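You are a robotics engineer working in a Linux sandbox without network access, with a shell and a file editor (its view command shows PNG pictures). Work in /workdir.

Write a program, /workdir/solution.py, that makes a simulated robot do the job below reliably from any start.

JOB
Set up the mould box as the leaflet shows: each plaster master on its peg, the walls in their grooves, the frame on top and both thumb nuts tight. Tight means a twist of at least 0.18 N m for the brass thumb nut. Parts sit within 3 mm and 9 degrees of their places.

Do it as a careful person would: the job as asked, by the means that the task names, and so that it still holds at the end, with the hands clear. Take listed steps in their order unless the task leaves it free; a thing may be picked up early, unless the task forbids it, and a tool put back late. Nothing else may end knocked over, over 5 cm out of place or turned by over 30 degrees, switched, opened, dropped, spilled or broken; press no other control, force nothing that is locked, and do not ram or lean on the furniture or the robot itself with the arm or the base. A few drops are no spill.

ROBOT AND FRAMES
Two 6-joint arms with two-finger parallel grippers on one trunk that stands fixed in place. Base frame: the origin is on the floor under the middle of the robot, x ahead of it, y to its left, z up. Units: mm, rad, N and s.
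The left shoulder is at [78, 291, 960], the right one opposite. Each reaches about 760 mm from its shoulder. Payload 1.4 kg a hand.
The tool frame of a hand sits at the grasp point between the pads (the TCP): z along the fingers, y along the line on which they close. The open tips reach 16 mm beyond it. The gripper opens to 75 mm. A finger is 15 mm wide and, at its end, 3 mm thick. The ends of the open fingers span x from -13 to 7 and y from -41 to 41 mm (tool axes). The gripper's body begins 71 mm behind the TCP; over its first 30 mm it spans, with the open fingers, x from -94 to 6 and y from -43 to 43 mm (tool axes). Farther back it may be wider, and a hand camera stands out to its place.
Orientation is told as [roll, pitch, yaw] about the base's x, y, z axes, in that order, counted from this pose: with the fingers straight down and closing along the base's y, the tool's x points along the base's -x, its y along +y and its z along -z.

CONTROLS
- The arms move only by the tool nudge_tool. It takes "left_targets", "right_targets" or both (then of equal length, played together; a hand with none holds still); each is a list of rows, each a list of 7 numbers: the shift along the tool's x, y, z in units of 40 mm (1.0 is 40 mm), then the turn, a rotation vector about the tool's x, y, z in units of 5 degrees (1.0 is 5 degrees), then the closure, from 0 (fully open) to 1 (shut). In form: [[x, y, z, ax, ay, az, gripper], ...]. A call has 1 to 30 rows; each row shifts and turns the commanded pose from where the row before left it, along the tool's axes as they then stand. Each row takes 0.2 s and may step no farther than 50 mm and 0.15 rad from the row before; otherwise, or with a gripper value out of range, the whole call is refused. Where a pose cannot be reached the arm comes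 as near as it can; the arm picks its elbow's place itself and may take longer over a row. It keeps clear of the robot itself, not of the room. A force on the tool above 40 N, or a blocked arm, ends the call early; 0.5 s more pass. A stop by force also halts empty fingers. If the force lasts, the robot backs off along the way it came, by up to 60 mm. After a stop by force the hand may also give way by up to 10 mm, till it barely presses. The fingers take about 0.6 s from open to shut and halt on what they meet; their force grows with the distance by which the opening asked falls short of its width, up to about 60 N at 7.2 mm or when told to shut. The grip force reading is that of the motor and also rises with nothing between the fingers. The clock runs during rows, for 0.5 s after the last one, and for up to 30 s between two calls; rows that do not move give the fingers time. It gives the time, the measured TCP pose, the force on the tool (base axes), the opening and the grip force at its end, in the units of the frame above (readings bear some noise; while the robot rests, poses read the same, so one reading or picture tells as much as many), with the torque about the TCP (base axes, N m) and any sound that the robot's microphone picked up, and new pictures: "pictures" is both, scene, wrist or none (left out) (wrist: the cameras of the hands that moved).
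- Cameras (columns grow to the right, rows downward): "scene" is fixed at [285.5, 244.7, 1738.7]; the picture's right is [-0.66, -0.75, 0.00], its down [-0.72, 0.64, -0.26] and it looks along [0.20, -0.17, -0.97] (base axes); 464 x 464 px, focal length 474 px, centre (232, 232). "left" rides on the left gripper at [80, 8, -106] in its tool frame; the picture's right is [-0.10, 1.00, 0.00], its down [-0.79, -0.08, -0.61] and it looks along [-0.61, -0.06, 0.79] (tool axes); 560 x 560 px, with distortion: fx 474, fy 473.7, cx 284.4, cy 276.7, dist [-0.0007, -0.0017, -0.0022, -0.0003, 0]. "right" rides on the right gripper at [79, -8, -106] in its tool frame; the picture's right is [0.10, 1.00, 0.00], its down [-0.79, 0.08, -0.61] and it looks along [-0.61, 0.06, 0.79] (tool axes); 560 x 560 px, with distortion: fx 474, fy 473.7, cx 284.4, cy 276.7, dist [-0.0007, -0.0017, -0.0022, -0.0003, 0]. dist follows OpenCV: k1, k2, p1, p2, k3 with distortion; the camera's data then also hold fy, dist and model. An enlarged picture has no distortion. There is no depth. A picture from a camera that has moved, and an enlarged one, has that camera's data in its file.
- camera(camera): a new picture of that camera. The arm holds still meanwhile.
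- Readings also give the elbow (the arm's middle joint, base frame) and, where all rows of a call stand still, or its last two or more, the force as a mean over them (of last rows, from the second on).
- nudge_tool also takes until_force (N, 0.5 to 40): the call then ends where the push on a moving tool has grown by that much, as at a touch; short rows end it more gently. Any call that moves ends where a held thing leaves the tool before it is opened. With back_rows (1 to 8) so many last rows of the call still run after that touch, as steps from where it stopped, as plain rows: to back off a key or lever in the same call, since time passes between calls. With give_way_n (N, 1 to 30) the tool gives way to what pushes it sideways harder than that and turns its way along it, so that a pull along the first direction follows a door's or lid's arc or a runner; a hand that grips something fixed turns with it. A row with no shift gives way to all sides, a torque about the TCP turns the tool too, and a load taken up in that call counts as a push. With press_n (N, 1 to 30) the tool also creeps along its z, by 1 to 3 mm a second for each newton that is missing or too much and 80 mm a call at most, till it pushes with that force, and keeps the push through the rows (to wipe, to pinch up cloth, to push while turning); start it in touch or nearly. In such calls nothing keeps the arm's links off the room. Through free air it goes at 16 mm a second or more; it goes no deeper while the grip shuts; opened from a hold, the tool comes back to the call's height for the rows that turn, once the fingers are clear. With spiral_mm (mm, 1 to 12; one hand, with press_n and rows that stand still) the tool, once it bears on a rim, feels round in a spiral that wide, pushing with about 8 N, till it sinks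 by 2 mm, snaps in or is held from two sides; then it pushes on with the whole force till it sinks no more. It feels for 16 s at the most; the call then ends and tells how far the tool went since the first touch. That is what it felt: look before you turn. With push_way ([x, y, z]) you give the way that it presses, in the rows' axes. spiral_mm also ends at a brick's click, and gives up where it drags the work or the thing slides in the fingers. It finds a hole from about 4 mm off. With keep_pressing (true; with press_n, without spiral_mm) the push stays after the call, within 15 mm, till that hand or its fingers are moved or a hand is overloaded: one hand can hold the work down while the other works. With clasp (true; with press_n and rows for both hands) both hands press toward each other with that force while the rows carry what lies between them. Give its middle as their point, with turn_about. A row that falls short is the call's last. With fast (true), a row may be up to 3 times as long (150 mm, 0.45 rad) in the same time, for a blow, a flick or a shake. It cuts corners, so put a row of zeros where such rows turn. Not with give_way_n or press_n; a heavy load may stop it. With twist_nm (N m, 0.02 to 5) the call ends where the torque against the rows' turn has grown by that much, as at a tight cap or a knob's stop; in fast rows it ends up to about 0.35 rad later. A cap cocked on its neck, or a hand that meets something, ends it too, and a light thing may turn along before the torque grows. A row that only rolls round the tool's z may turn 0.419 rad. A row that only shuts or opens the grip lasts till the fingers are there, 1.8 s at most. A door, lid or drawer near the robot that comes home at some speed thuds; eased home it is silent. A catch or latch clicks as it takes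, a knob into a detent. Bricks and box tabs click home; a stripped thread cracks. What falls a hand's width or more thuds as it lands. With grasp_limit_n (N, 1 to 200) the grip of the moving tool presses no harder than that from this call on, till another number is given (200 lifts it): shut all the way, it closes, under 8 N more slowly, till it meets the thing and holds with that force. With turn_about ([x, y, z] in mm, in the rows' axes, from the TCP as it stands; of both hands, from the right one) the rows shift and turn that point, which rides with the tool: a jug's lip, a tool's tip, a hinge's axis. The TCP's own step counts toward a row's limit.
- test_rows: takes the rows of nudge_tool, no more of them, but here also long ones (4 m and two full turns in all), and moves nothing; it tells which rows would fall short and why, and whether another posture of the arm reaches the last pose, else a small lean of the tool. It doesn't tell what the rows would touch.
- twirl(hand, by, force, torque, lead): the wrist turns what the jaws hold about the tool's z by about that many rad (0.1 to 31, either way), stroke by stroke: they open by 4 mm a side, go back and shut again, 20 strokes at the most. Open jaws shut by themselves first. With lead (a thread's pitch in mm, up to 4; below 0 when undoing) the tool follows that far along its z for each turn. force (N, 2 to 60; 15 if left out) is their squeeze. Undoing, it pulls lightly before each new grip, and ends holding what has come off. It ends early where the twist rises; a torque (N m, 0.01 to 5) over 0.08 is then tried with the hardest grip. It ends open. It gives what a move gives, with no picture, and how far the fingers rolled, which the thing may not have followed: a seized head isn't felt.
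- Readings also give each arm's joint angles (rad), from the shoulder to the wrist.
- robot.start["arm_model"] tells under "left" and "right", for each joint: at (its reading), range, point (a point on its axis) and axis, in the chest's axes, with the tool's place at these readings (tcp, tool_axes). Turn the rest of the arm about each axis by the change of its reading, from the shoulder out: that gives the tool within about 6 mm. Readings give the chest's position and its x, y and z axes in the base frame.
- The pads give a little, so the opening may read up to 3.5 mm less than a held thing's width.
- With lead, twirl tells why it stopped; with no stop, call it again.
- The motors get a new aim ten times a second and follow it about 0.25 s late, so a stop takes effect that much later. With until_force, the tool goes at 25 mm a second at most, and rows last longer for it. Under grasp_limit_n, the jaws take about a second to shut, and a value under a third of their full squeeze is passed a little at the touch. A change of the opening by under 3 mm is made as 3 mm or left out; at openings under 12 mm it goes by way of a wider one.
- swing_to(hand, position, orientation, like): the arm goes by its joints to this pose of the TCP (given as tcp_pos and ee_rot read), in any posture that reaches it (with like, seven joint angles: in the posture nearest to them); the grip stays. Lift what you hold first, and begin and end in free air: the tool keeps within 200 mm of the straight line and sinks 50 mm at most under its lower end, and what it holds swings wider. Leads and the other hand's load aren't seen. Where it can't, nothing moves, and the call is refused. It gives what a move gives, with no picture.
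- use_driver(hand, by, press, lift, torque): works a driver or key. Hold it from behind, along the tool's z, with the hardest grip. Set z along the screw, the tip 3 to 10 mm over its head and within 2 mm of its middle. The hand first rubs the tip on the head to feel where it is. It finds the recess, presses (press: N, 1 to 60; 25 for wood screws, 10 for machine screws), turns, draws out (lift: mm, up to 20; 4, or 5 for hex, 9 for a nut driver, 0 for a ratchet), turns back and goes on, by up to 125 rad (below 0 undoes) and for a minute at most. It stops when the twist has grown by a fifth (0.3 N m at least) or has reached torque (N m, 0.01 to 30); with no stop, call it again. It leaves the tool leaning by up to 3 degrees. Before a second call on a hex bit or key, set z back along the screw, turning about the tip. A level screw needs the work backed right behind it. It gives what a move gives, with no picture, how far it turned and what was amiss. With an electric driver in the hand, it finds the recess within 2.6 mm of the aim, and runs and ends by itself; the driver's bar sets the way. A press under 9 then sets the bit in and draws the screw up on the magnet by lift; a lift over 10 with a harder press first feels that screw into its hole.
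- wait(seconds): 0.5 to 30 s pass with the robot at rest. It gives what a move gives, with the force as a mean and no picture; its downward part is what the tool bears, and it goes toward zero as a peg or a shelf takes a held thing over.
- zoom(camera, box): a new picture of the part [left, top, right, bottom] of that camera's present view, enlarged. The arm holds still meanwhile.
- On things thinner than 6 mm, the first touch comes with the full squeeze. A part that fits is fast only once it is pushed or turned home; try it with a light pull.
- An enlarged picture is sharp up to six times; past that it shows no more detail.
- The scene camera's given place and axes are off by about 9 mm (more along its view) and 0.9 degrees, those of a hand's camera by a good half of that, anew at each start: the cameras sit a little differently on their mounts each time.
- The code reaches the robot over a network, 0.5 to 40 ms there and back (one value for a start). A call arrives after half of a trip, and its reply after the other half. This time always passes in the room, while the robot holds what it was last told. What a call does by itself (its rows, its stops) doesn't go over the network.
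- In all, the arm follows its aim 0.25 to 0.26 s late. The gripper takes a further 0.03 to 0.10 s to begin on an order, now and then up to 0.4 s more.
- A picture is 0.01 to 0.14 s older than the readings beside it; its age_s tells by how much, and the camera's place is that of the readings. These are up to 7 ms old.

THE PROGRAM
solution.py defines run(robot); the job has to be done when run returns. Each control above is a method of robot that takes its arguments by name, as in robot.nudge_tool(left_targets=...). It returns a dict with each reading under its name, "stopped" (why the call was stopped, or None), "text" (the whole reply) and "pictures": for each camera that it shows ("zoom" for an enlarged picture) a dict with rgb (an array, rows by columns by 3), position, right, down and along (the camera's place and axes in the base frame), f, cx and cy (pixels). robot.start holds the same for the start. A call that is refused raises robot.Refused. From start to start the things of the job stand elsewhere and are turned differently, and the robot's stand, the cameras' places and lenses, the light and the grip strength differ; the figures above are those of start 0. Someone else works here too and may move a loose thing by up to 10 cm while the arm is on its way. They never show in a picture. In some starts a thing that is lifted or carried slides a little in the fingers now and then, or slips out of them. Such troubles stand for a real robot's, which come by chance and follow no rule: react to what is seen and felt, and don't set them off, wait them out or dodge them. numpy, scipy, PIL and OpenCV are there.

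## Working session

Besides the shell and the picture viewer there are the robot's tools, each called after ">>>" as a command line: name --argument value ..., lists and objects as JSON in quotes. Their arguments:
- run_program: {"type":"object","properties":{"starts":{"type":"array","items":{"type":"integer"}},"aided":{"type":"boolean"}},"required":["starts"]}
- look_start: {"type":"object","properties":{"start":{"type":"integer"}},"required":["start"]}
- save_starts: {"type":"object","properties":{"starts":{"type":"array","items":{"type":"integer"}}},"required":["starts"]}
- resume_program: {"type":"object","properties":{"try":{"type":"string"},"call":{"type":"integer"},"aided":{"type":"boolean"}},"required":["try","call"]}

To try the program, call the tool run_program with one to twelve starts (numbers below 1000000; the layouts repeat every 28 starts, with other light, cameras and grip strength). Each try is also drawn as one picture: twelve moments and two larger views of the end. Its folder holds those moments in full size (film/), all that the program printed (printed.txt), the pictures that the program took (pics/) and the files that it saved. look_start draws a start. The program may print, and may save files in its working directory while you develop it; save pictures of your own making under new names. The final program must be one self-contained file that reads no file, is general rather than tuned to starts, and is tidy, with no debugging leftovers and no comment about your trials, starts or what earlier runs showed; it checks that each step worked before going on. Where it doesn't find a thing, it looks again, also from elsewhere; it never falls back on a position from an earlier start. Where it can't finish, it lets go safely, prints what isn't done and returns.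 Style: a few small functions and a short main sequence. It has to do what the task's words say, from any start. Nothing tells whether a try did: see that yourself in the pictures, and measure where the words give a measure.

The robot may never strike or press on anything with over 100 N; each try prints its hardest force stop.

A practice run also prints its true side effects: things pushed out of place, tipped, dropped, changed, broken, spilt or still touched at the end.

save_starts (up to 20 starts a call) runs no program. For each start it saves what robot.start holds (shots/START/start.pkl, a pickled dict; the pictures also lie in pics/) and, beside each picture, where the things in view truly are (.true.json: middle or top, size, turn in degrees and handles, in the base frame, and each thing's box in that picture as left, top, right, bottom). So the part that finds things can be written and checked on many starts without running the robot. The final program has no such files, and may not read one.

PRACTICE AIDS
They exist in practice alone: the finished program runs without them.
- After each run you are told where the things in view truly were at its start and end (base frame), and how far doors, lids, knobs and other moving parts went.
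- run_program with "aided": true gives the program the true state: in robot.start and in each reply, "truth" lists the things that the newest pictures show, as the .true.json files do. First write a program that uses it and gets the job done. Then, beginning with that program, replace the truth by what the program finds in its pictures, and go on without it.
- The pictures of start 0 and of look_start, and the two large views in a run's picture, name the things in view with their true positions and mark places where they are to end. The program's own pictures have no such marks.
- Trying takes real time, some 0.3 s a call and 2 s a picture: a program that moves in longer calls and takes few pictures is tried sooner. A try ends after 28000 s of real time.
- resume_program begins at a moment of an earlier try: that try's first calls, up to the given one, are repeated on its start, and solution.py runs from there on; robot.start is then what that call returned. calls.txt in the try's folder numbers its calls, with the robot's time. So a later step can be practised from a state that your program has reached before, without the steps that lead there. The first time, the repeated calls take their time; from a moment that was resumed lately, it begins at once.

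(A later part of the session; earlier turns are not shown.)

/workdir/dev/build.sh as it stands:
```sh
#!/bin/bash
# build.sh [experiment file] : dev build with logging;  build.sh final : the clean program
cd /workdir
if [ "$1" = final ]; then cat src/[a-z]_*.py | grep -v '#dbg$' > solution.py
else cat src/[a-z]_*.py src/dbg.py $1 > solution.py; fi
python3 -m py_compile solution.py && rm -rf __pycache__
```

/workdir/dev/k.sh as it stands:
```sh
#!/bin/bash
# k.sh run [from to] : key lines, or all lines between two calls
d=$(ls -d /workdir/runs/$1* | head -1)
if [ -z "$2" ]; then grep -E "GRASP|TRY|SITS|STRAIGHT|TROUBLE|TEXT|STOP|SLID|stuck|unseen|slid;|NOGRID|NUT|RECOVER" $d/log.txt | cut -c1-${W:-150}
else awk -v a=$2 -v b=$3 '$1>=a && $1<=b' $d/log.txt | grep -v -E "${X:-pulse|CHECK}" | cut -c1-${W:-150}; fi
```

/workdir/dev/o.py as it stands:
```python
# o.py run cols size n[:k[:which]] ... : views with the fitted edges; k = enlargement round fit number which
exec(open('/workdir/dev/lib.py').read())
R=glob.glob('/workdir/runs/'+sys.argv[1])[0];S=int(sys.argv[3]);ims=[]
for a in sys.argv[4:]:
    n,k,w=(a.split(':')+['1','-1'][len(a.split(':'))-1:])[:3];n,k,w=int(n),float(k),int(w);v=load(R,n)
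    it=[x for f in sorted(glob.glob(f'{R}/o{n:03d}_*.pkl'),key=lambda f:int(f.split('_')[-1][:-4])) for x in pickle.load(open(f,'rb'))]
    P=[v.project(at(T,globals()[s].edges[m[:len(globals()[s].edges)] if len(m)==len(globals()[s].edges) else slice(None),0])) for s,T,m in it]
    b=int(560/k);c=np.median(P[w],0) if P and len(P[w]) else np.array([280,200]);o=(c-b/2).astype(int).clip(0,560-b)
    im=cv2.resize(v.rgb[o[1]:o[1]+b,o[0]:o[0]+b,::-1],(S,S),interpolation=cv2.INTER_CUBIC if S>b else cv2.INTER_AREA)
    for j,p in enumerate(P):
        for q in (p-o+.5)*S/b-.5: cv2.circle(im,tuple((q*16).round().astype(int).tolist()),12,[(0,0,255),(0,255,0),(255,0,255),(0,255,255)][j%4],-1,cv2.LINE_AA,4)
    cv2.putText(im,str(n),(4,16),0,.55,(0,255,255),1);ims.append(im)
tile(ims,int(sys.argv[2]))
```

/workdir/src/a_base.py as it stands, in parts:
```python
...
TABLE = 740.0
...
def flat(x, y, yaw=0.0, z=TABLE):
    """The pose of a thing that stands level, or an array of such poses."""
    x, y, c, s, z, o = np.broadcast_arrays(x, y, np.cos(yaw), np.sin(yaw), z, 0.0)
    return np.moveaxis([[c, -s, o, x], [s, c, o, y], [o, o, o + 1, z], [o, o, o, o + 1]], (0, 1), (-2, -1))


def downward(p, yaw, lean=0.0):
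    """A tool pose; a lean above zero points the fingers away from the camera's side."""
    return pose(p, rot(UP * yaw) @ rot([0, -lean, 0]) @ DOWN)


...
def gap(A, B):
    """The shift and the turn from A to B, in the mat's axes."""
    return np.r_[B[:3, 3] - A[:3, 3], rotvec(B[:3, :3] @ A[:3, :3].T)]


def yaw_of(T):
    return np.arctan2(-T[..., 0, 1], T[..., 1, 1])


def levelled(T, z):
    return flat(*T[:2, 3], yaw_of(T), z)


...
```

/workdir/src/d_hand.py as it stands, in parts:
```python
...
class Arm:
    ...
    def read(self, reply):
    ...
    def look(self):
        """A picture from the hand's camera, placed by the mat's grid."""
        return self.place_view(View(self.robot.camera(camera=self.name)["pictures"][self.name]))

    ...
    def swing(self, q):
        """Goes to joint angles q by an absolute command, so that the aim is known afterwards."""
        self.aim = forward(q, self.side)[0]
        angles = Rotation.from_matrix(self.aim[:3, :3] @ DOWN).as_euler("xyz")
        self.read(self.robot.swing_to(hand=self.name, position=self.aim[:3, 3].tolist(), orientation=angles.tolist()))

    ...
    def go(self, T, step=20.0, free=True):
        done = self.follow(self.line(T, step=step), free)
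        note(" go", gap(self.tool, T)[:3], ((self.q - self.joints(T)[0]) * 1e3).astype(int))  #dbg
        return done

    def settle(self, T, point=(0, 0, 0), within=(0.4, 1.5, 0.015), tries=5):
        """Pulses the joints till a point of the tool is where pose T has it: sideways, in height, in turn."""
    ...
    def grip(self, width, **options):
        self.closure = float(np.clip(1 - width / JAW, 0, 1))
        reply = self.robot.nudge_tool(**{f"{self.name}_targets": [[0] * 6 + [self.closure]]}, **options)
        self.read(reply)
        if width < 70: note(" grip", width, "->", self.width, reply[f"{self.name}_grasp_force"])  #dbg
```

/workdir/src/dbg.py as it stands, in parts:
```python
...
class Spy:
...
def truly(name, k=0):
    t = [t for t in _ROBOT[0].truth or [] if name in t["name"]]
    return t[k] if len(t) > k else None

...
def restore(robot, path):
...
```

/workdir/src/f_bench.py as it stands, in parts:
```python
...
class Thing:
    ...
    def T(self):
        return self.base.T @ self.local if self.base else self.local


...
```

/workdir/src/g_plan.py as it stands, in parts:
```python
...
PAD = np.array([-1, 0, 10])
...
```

```bash
cd /workdir; cat > dev/f.sh <<'EOF'
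#!/bin/bash
# f.sh run k : the log from the last GRASP before the k-th TROUBLE up to it
d=$(ls -d /workdir/runs/$1 | head -1)
n=$(grep -n TROUBLE $d/log.txt | sed -n ${2}p | cut -d: -f1); m=$(head -$n $d/log.txt | grep -n -E "GRASP|STRAIGHTEN" | tail -1 | cut -d: -f1)
sed -n "${m},${n}p" $d/log.txt | grep -v -E "${X:-CHECK}" | tail -${N:-40} | cut -c1-${W:-130}
EOF
chmod +x dev/f.sh; dev/f.sh 023_start1 1; echo; dev/f.sh 023_start2 2; echo;  dev/f.sh 023_start9 1; echo; dev/f.sh 023_start9 2
```

```text
60 GRASP wall block left cost 2.39 at (289.1,169.7) lean 0.0 to (398.6,101.3)
61 left carry (289,169,815) h 806.97 room 25.0 miss (2.1,-0.2,-0.7)
62  VIEW 23  (-1.2,-1.3,1.5)
62  sight wall block (-0.3,-0.2,0) (0,0,-0.8) s 0.92 T[-0.9,0.2,0.5 y-0 t0]
63  go (2.9,0.2,-1.1) (1,-8,8,1,-4,-3)
64  pulse (2.9,0.3,-1.1) (-2,0,0,-8,3,2) (2,0,0,7,0,1)
65  pulse (2,-0.3,-1) (0,0,0,-7,2,0) (1,1,0,-1,0,0)
66  VIEW 24  (0.2,1,0)
66  sight wall block (1.3,0.3,0) (0,0,-0.4) s 0.53 T[-3.5,2.4,2.5 y-1 t90]
67  go (0.7,-0.5,0.7) (0,0,3,-3,1,0)
68  grip 0 -> 18.7 22.5
68   grasp miss (0.1,-0.8,0.3) (0,0.1,0)
68 TROUBLE the fingers missed the wall block

180 GRASP wall block left cost 2.29 at (514.7,212.5) lean 0.0 to (403.6,148.9)
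181 left carry (515,213,815) h 804.11 room 17.01 miss (4.4,-1.1,2.4)
182  VIEW 58  (1.3,0.6,-0.5)
182  sight wall block (5.6,-2.6,0) (0,0,0.1) s 0.5 T[-2.4,0.6,2.5 y0 t90]
183  go (-2.1,1.1,-0.9) (0,-3,2,-10,-2,2)
184  pulse (-2.2,1.2,-0.9) (0,0,0,9,2,0) (0,0,0,-2,-1,1)
185  VIEW 59  (0.5,1.6,-0.2)
185  sight wall block (0.4,-0.3,0) (0,0,0.7) s 0.52 T[-2.0,0.3,2.5 y1 t90]
186  go (-1.1,0.7,0.3) (0,0,0,-7,-2,5)
187  grip 0 -> 18.8 25.8
187   grasp miss (0.1,-1.4,0.7) (0.4,0.1,0.3)
187 TROUBLE the fingers missed the wall block

63 GRASP plate left cost 5.13 at (437.3,69.8) lean 0.0 to (340,60)
64 left carry (385,64,820) h 799.77 room 25.0 miss (1.8,-0.8,-2.1)
65  VIEW 24  (-0.4,-0.7,-2.9)
65  sight plate (-0.1,0.1,0) (0,0,0) s 0.89 T[-0.4,-0.5,0.0 y0 t0]
66  go (0.8,0.5,-0.7) (0,-4,5,-3,-4,2)
67  VIEW 25  (-0.5,-0.1,0.3)
67  sight plate (0,-0.1,0) (0,0,0) s 0.82 T[-0.4,-0.6,0.0 y0 t0]
68  pulse (1.4,0.5,-2.9) (0,6,0,-7,6,-2) (0,0,0,0,-1,0)
69  go (-2.8,2.2,-4.7) (0,-11,0,-5,0,0)
70  pulse (-3,2.3,-5.7) (0,13,0,4,0,0) (1,-14,1,-4,0,0)
71  pulse (-2.4,2.7,-5.6) (0,13,0,3,2,0) (0,-9,-6,0,-2,0)
72  pulse (-2.6,3.1,-5.3) (0,13,0,4,3,0) (0,-11,-3,-1,-2,0)
73  grip 0 -> 0.0 39.0
73   grasp miss (3.4,-2,5.3) (0.6,0.5,-0.2)
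73 TROUBLE the fingers missed the plate

233 GRASP floor square left cost 3.09 at (277.2,198) lean 0.0 to (315.1,70.1)
234 right carry (240,-380,960) h 824.82 room 19.01 miss (0.2,0.8,-3.5)
235 left carry (276,198,814) h 814.0 room 25.0 miss (3.7,-0.4,1.2)
236  VIEW 72  (-0.2,0.2,1)
236  sight floor square (-0.1,0.1,0) (0,0,0.6) s 0.91 T[-0.6,-0.2,0.0 y0 t0]
237  go (4.9,-1.1,0.4) (1,-4,13,0,-3,-2)
238  pulse (5,-1.1,0.4) (0,0,-8,-5,4,0) (0,0,-2,4,0,0)
239  VIEW 73  (-0.3,0,0.7)
239  sight floor square (-0.2,-0.1,0) (0,0,0.1) s 0.12 T[-48.8,-24.3,0.0 y4 t0]
240  go (2.1,-0.6,0.1) (1,-2,5,0,1,0)
241  pulse (2.1,-0.6,-0.9) (0,0,0,-8,1,0) (0,0,0,1,0,0)
242  grip 0 -> 0.0 32.0
242   grasp miss (-0.7,0.1,0.5) (0.1,0.2,-0.2)
242 TROUBLE the fingers missed the floor square
```

```bash
cd /workdir; python3 dev/o.py 023_start1 2 420 23 24; cp v/a.png v/b.png; python3 dev/o.py 023_start9 1 420 25; python3 -c "
import cv2,numpy as np;cv2.imwrite('v/a.png',np.hstack([cv2.imread('v/b.png'),cv2.imread('v/a.png')]))"; n=$(grep "GRASP wall block" runs/023_start2/log.txt | head -1 | cut -d' ' -f1); X="CHECK" W=125 dev/k.sh 023_start2 $n 180
```

```text
157  VIEW 53  (0.6,1.6,0.9)
157  sight plate (1.5,1.1,0) (0,0,-0.2) s 0.85 T[0.6,-0.4,0.0 y0 t0]
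157 GRASP wall block left cost 7.23 at (671.2,140.3) lean 0.87 to (520,212)
158 left carry (666,146,819) h 840.36 room 15.07 miss (0.6,-1.9,-1.7)
159  VIEW 54  (-1.8,-1.2,-2)
159  sight wall block (0.1,-0.2,0) (0,0,0.8) s 0.89 T[0.7,-1.2,0.5 y-1 t0]
160  go (2.5,-0.5,-0.7) (0,-9,12,4,1,4)
161  pulse (2.6,-0.5,-0.7) (0,6,-6,-8,0,-1) (0,2,4,1,0,1)
162  pulse (2.3,-0.3,3) (0,0,-6,-2,0,0) (-1,0,7,0,0,0)
163  pulse (1.6,-1,2.9) (0,0,0,-9,-3,0) (0,0,0,0,1,0)
164  VIEW 55  (0,-0.8,-0.4)
164  sight wall block (1.3,-1.4,0) (0,0,-0.4) s 0.72 T[2.0,-2.7,0.5 y-2 t0]
165  go (2.9,-1.6,4.4) (-1,-1,15,-4,2,0)
166  pulse (2.9,-1.6,3.5) (0,0,-6,-6,-5,0) (0,0,6,0,4,0)
167  pulse (1.6,-1.4,2.6) (0,0,0,-12,-7,0) (0,0,7,-2,2,0)
168  pulse (1.2,-0.5,3.1) (0,0,-10,6,-1,2) (0,0,10,-6,1,0)
169  grip 0 -> 38.0 25.4
169   grasp miss (-3.1,0.4,-0.9) (0,0.3,0.1)
170  go (0.2,0.3,-1) (0,-3,3,0,0,0)
171  VIEW 56  (-0.2,-0.6,-0.1)
171  load wall block (-0.2,0.2,0.5) (-0.2,-0.2,0) s 0.83 T[2.3,-2.6,-0.0 y0 t0]
172 left carry (512,217,782) h 828.44 room 24.48 miss (3.9,1.3,3.7)
173  VIEW 57  (0.7,-1.5,1.6)
173  load SLID wall block (-0.9,0.5,-11) (2,3.5,0) ncc 0.41 0.29 T[2.6,-1.9,-10.8 y-0 t1]
174  go (4,-0.1,7.2) (2,12,-1,12,6,6)
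175  pulse (4.7,-0.2,5.4) (0,-8,0,-9,-1,-4) (2,-13,0,2,1,4)
176  pulse (-1.4,1.7,-6) (-1,11,0,0,0,-3) (0,9,0,0,-1,1)
177  go (2,-0.5,1.9) (0,1,3,3,0,0)
177   put at height -5.0
179  grip 50.1 -> 50.5 0.0
180  go (3.2,0.6,1.8) (2,-1,10,-4,0,0)
180 GRASP wall block left cost 2.29 at (514.7,212.5) lean 0.0 to (403.6,148.9)
```

View /workdir/v/a.png

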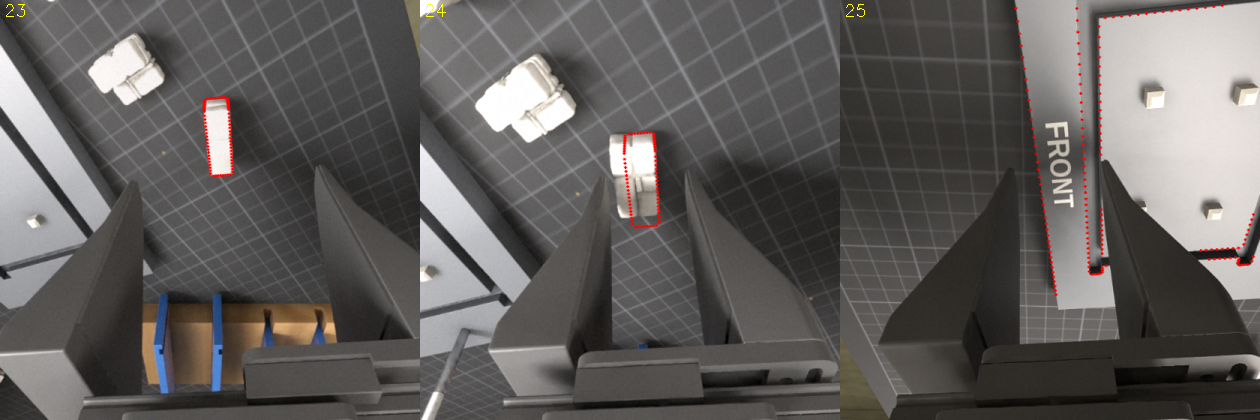

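```bash
cd /workdir; cp solution.py /tmp/sol_023.py; cat > solution.py <<'EOF'
def run(robot):
    s=robot.start;print(s['left_width'],s['left_tcp_pos'])
    r=robot.camera(camera='left');print([(t['centre'],t['tilt']) for t in r['truth'] if 'block' in t['name']])
EOF
n=$(grep "GRASP wall block" runs/022_start1/log.txt | head -1 | cut -d' ' -f1); X=CHECK W=110 dev/k.sh 022_start1 $n $((n+7)); sed -n 58,68p runs/023_start1/calls.txt
```

```text
61  VIEW 22  (-0.3,0.1,-0.4)
61  sight plate (1.1,1.7,0) (0,0,0.6) s 0.94 T[-0.7,0.2,0.0 y-0 t0]
61 GRASP wall block left cost 2.39 at (289.1,169.6) lean 0.0 to (398.6,101)
62 left carry (289,169,815) h 803.46 room 25.0 miss (0.4,1,-1)
63  VIEW 23  (-0.8,-1,1.4)
63  sight wall block (-0.2,-0.1,0) (0,0,-0.6) s 0.93 T[-0.8,0.2,0.5 y-0 t0]
64  go (5.8,-0.2,2.2) (5,3,10,0,-2,-2)
65  pulse (5.9,-0.2,2.3) (-6,0,-10,-1,1,0) (5,0,-5,1,1,0)
66  pulse (-0.8,1.8,0.1) (-4,0,0,6,0,0) (2,0,0,3,0,0)
67  VIEW 24  (0.2,-0.1,0)
67  sight wall block (0.2,0.5,0) (0,0,0.1) s 0.87 T[-0.7,0.6,0.5 y-0 t0]
68  go (0.7,0.1,0.8) (1,2,0,-1,0,-1)
58 114.2 s nudge_tool
59 115.3 s nudge_tool
60 115.3 s camera
61 124.1 s nudge_tool
62 124.1 s camera
63 126.3 s nudge_tool
64 127.4 s nudge_tool
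65 128.5 s nudge_tool
66 128.5 s camera
67 130.2 s nudge_tool
68 131.7 s nudge_tool
```

>>> resume_program --try "023_start1" --call 63 --aided true

```text
start 1: the program ran to its end; ended at 126 s after 1 calls; force stops 0; side effects: none; picture: runs/024_start1/film.png
truly, at the start (base frame, mm): grooved mould plate middle [466.0, 107.0, 776.0], turned 113.0 degrees; wall block master middle [302.0, 154.0, 749.0], turned 63.0 degrees; double step master middle [321.0, 101.0, 751.0], turned 179.0 degrees; fluted column master middle [318.0, 52.0, 752.0], turned -61.0 degrees; floor square master middle [242.0, -154.0, 746.0], turned -71.0 degrees; long mould wall middle [448.0, 305.0, 767.0], turned -123.0 degrees; short mould wall middle [378.0, 351.0, 767.0], turned -123.0 degrees; long mould wall middle [413.0, 328.0, 767.0], turned -123.0 degrees; short mould wall middle [343.0, 374.0, 767.0], turned -123.0 degrees; clamping frame middle [426.0, -141.0, 757.0], turned -84.0 degrees; brass thumb nut middle [266.0, 4.0, 747.0], turned 116.0 degrees; brass thumb nut middle [321.0, -15.0, 747.0], turned -163.0 degrees; slotted parts holder middle [396.0, 339.0, 749.0], turned -123.0 degrees; ribbed parts rest middle [426.0, -141.0, 747.0], turned -84.0 degrees
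truly, at the end (base frame, mm): grooved mould plate middle [434.0, 107.0, 776.0], turned 77.0 degrees; wall block master middle [307.0, 151.0, 748.0], turned 63.0 degrees; double step master middle [321.0, 101.0, 751.0], turned 179.0 degrees; fluted column master middle [318.0, 52.0, 752.0], turned -61.0 degrees; floor square master middle [242.0, -154.0, 746.0], turned -71.0 degrees; long mould wall middle [448.0, 305.0, 767.0], turned -123.0 degrees; short mould wall middle [378.0, 351.0, 767.0], turned -123.0 degrees; long mould wall middle [413.0, 328.0, 767.0], turned -123.0 degrees; clamping frame middle [426.0, -141.0, 757.0], turned -84.0 degrees; brass thumb nut middle [266.0, 4.0, 747.0], turned 116.0 degrees; brass thumb nut middle [321.0, -15.0, 747.0], turned -163.0 degrees; slotted parts holder middle [396.0, 339.0, 749.0], turned -123.0 degrees; ribbed parts rest middle [426.0, -141.0, 747.0], turned -84.0 degrees
33.0 [298.9, 150.4, 771.6]
[([307.0, 151.0, 748.0], 80)]
```

```bash
cd /workdir; cat > dev/e16.py <<'EOF'
def run(robot):
    robot=Spy(robot);b=restore(robot,'/workdir/runs/023_start1/ck_68.pkl');a=b.left;a.read(robot.start);a.closure=0.;a.swing(a.q)
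    def tr(): 
        a.look();t=truly('block');return t
    t=tr();T=flat(t['centre'][0]-13.2,t['centre'][1]+15.5,yaw_of(a.tool))
    G=levelled(a.tool,0);G=downward((T[0,3],T[1,3],TABLE+16+12),yaw_of(a.tool))
    a.go(G,5);a.look();a.settle(G,PAD);print('down',tr()['centre'],gap(a.tool,G)[:3])
    for w in (40,33,26,20):
        a.grip(w);t=tr();print(w,a.width,t['centre'],t['tilt'],t['yaw']);a.grip(75)
        if t['tilt']>3: break
EOF
dev/build.sh dev/e16.py
```

```text
(no output)
```

>>> resume_program --try "023_start1" --call 62 --aided true

```text
start 1: the program ran to its end; ended at 142 s after 21 calls; force stops 0; side effects: none; picture: runs/025_start1/film.png
truly, at the start (base frame, mm): grooved mould plate middle [466.0, 107.0, 776.0], turned 113.0 degrees; wall block master middle [302.0, 154.0, 749.0], turned 63.0 degrees; double step master middle [321.0, 101.0, 751.0], turned 179.0 degrees; fluted column master middle [318.0, 52.0, 752.0], turned -61.0 degrees; floor square master middle [242.0, -154.0, 746.0], turned -71.0 degrees; long mould wall middle [448.0, 305.0, 767.0], turned -123.0 degrees; short mould wall middle [378.0, 351.0, 767.0], turned -123.0 degrees; long mould wall middle [413.0, 328.0, 767.0], turned -123.0 degrees; short mould wall middle [343.0, 374.0, 767.0], turned -123.0 degrees; clamping frame middle [426.0, -141.0, 757.0], turned -84.0 degrees; brass thumb nut middle [266.0, 4.0, 747.0], turned 116.0 degrees; brass thumb nut middle [321.0, -15.0, 747.0], turned -163.0 degrees; slotted parts holder middle [396.0, 339.0, 749.0], turned -123.0 degrees; ribbed parts rest middle [426.0, -141.0, 747.0], turned -84.0 degrees
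truly, at the end (base frame, mm): grooved mould plate middle [434.0, 107.0, 776.0], turned 77.0 degrees; wall block master middle [302.0, 154.0, 749.0], turned 63.0 degrees; double step master middle [321.0, 101.0, 751.0], turned 179.0 degrees; fluted column master middle [318.0, 52.0, 752.0], turned -61.0 degrees; floor square master middle [242.0, -154.0, 746.0], turned -71.0 degrees; long mould wall middle [448.0, 305.0, 767.0], turned -123.0 degrees; short mould wall middle [378.0, 351.0, 767.0], turned -123.0 degrees; long mould wall middle [413.0, 328.0, 767.0], turned -123.0 degrees; clamping frame middle [426.0, -141.0, 757.0], turned -84.0 degrees; brass thumb nut middle [266.0, 4.0, 747.0], turned 116.0 degrees; brass thumb nut middle [321.0, -15.0, 747.0], turned -163.0 degrees; slotted parts holder middle [396.0, 339.0, 749.0], turned -123.0 degrees; ribbed parts rest middle [426.0, -141.0, 747.0], turned -84.0 degrees; leaflet middle [749.0, 69.0, 873.0], turned -83.0 degrees
down [302.0, 154.0, 749.0] [-0.3 -0.3 -0.4]
40 39.8 [302.0, 154.0, 749.0] 0 63.0
33 32.8 [302.0, 154.0, 749.0] 0 63.0
26 26.0 [302.0, 154.0, 749.0] 0 63.0
20 19.8 [302.0, 154.0, 749.0] 0 63.0
```

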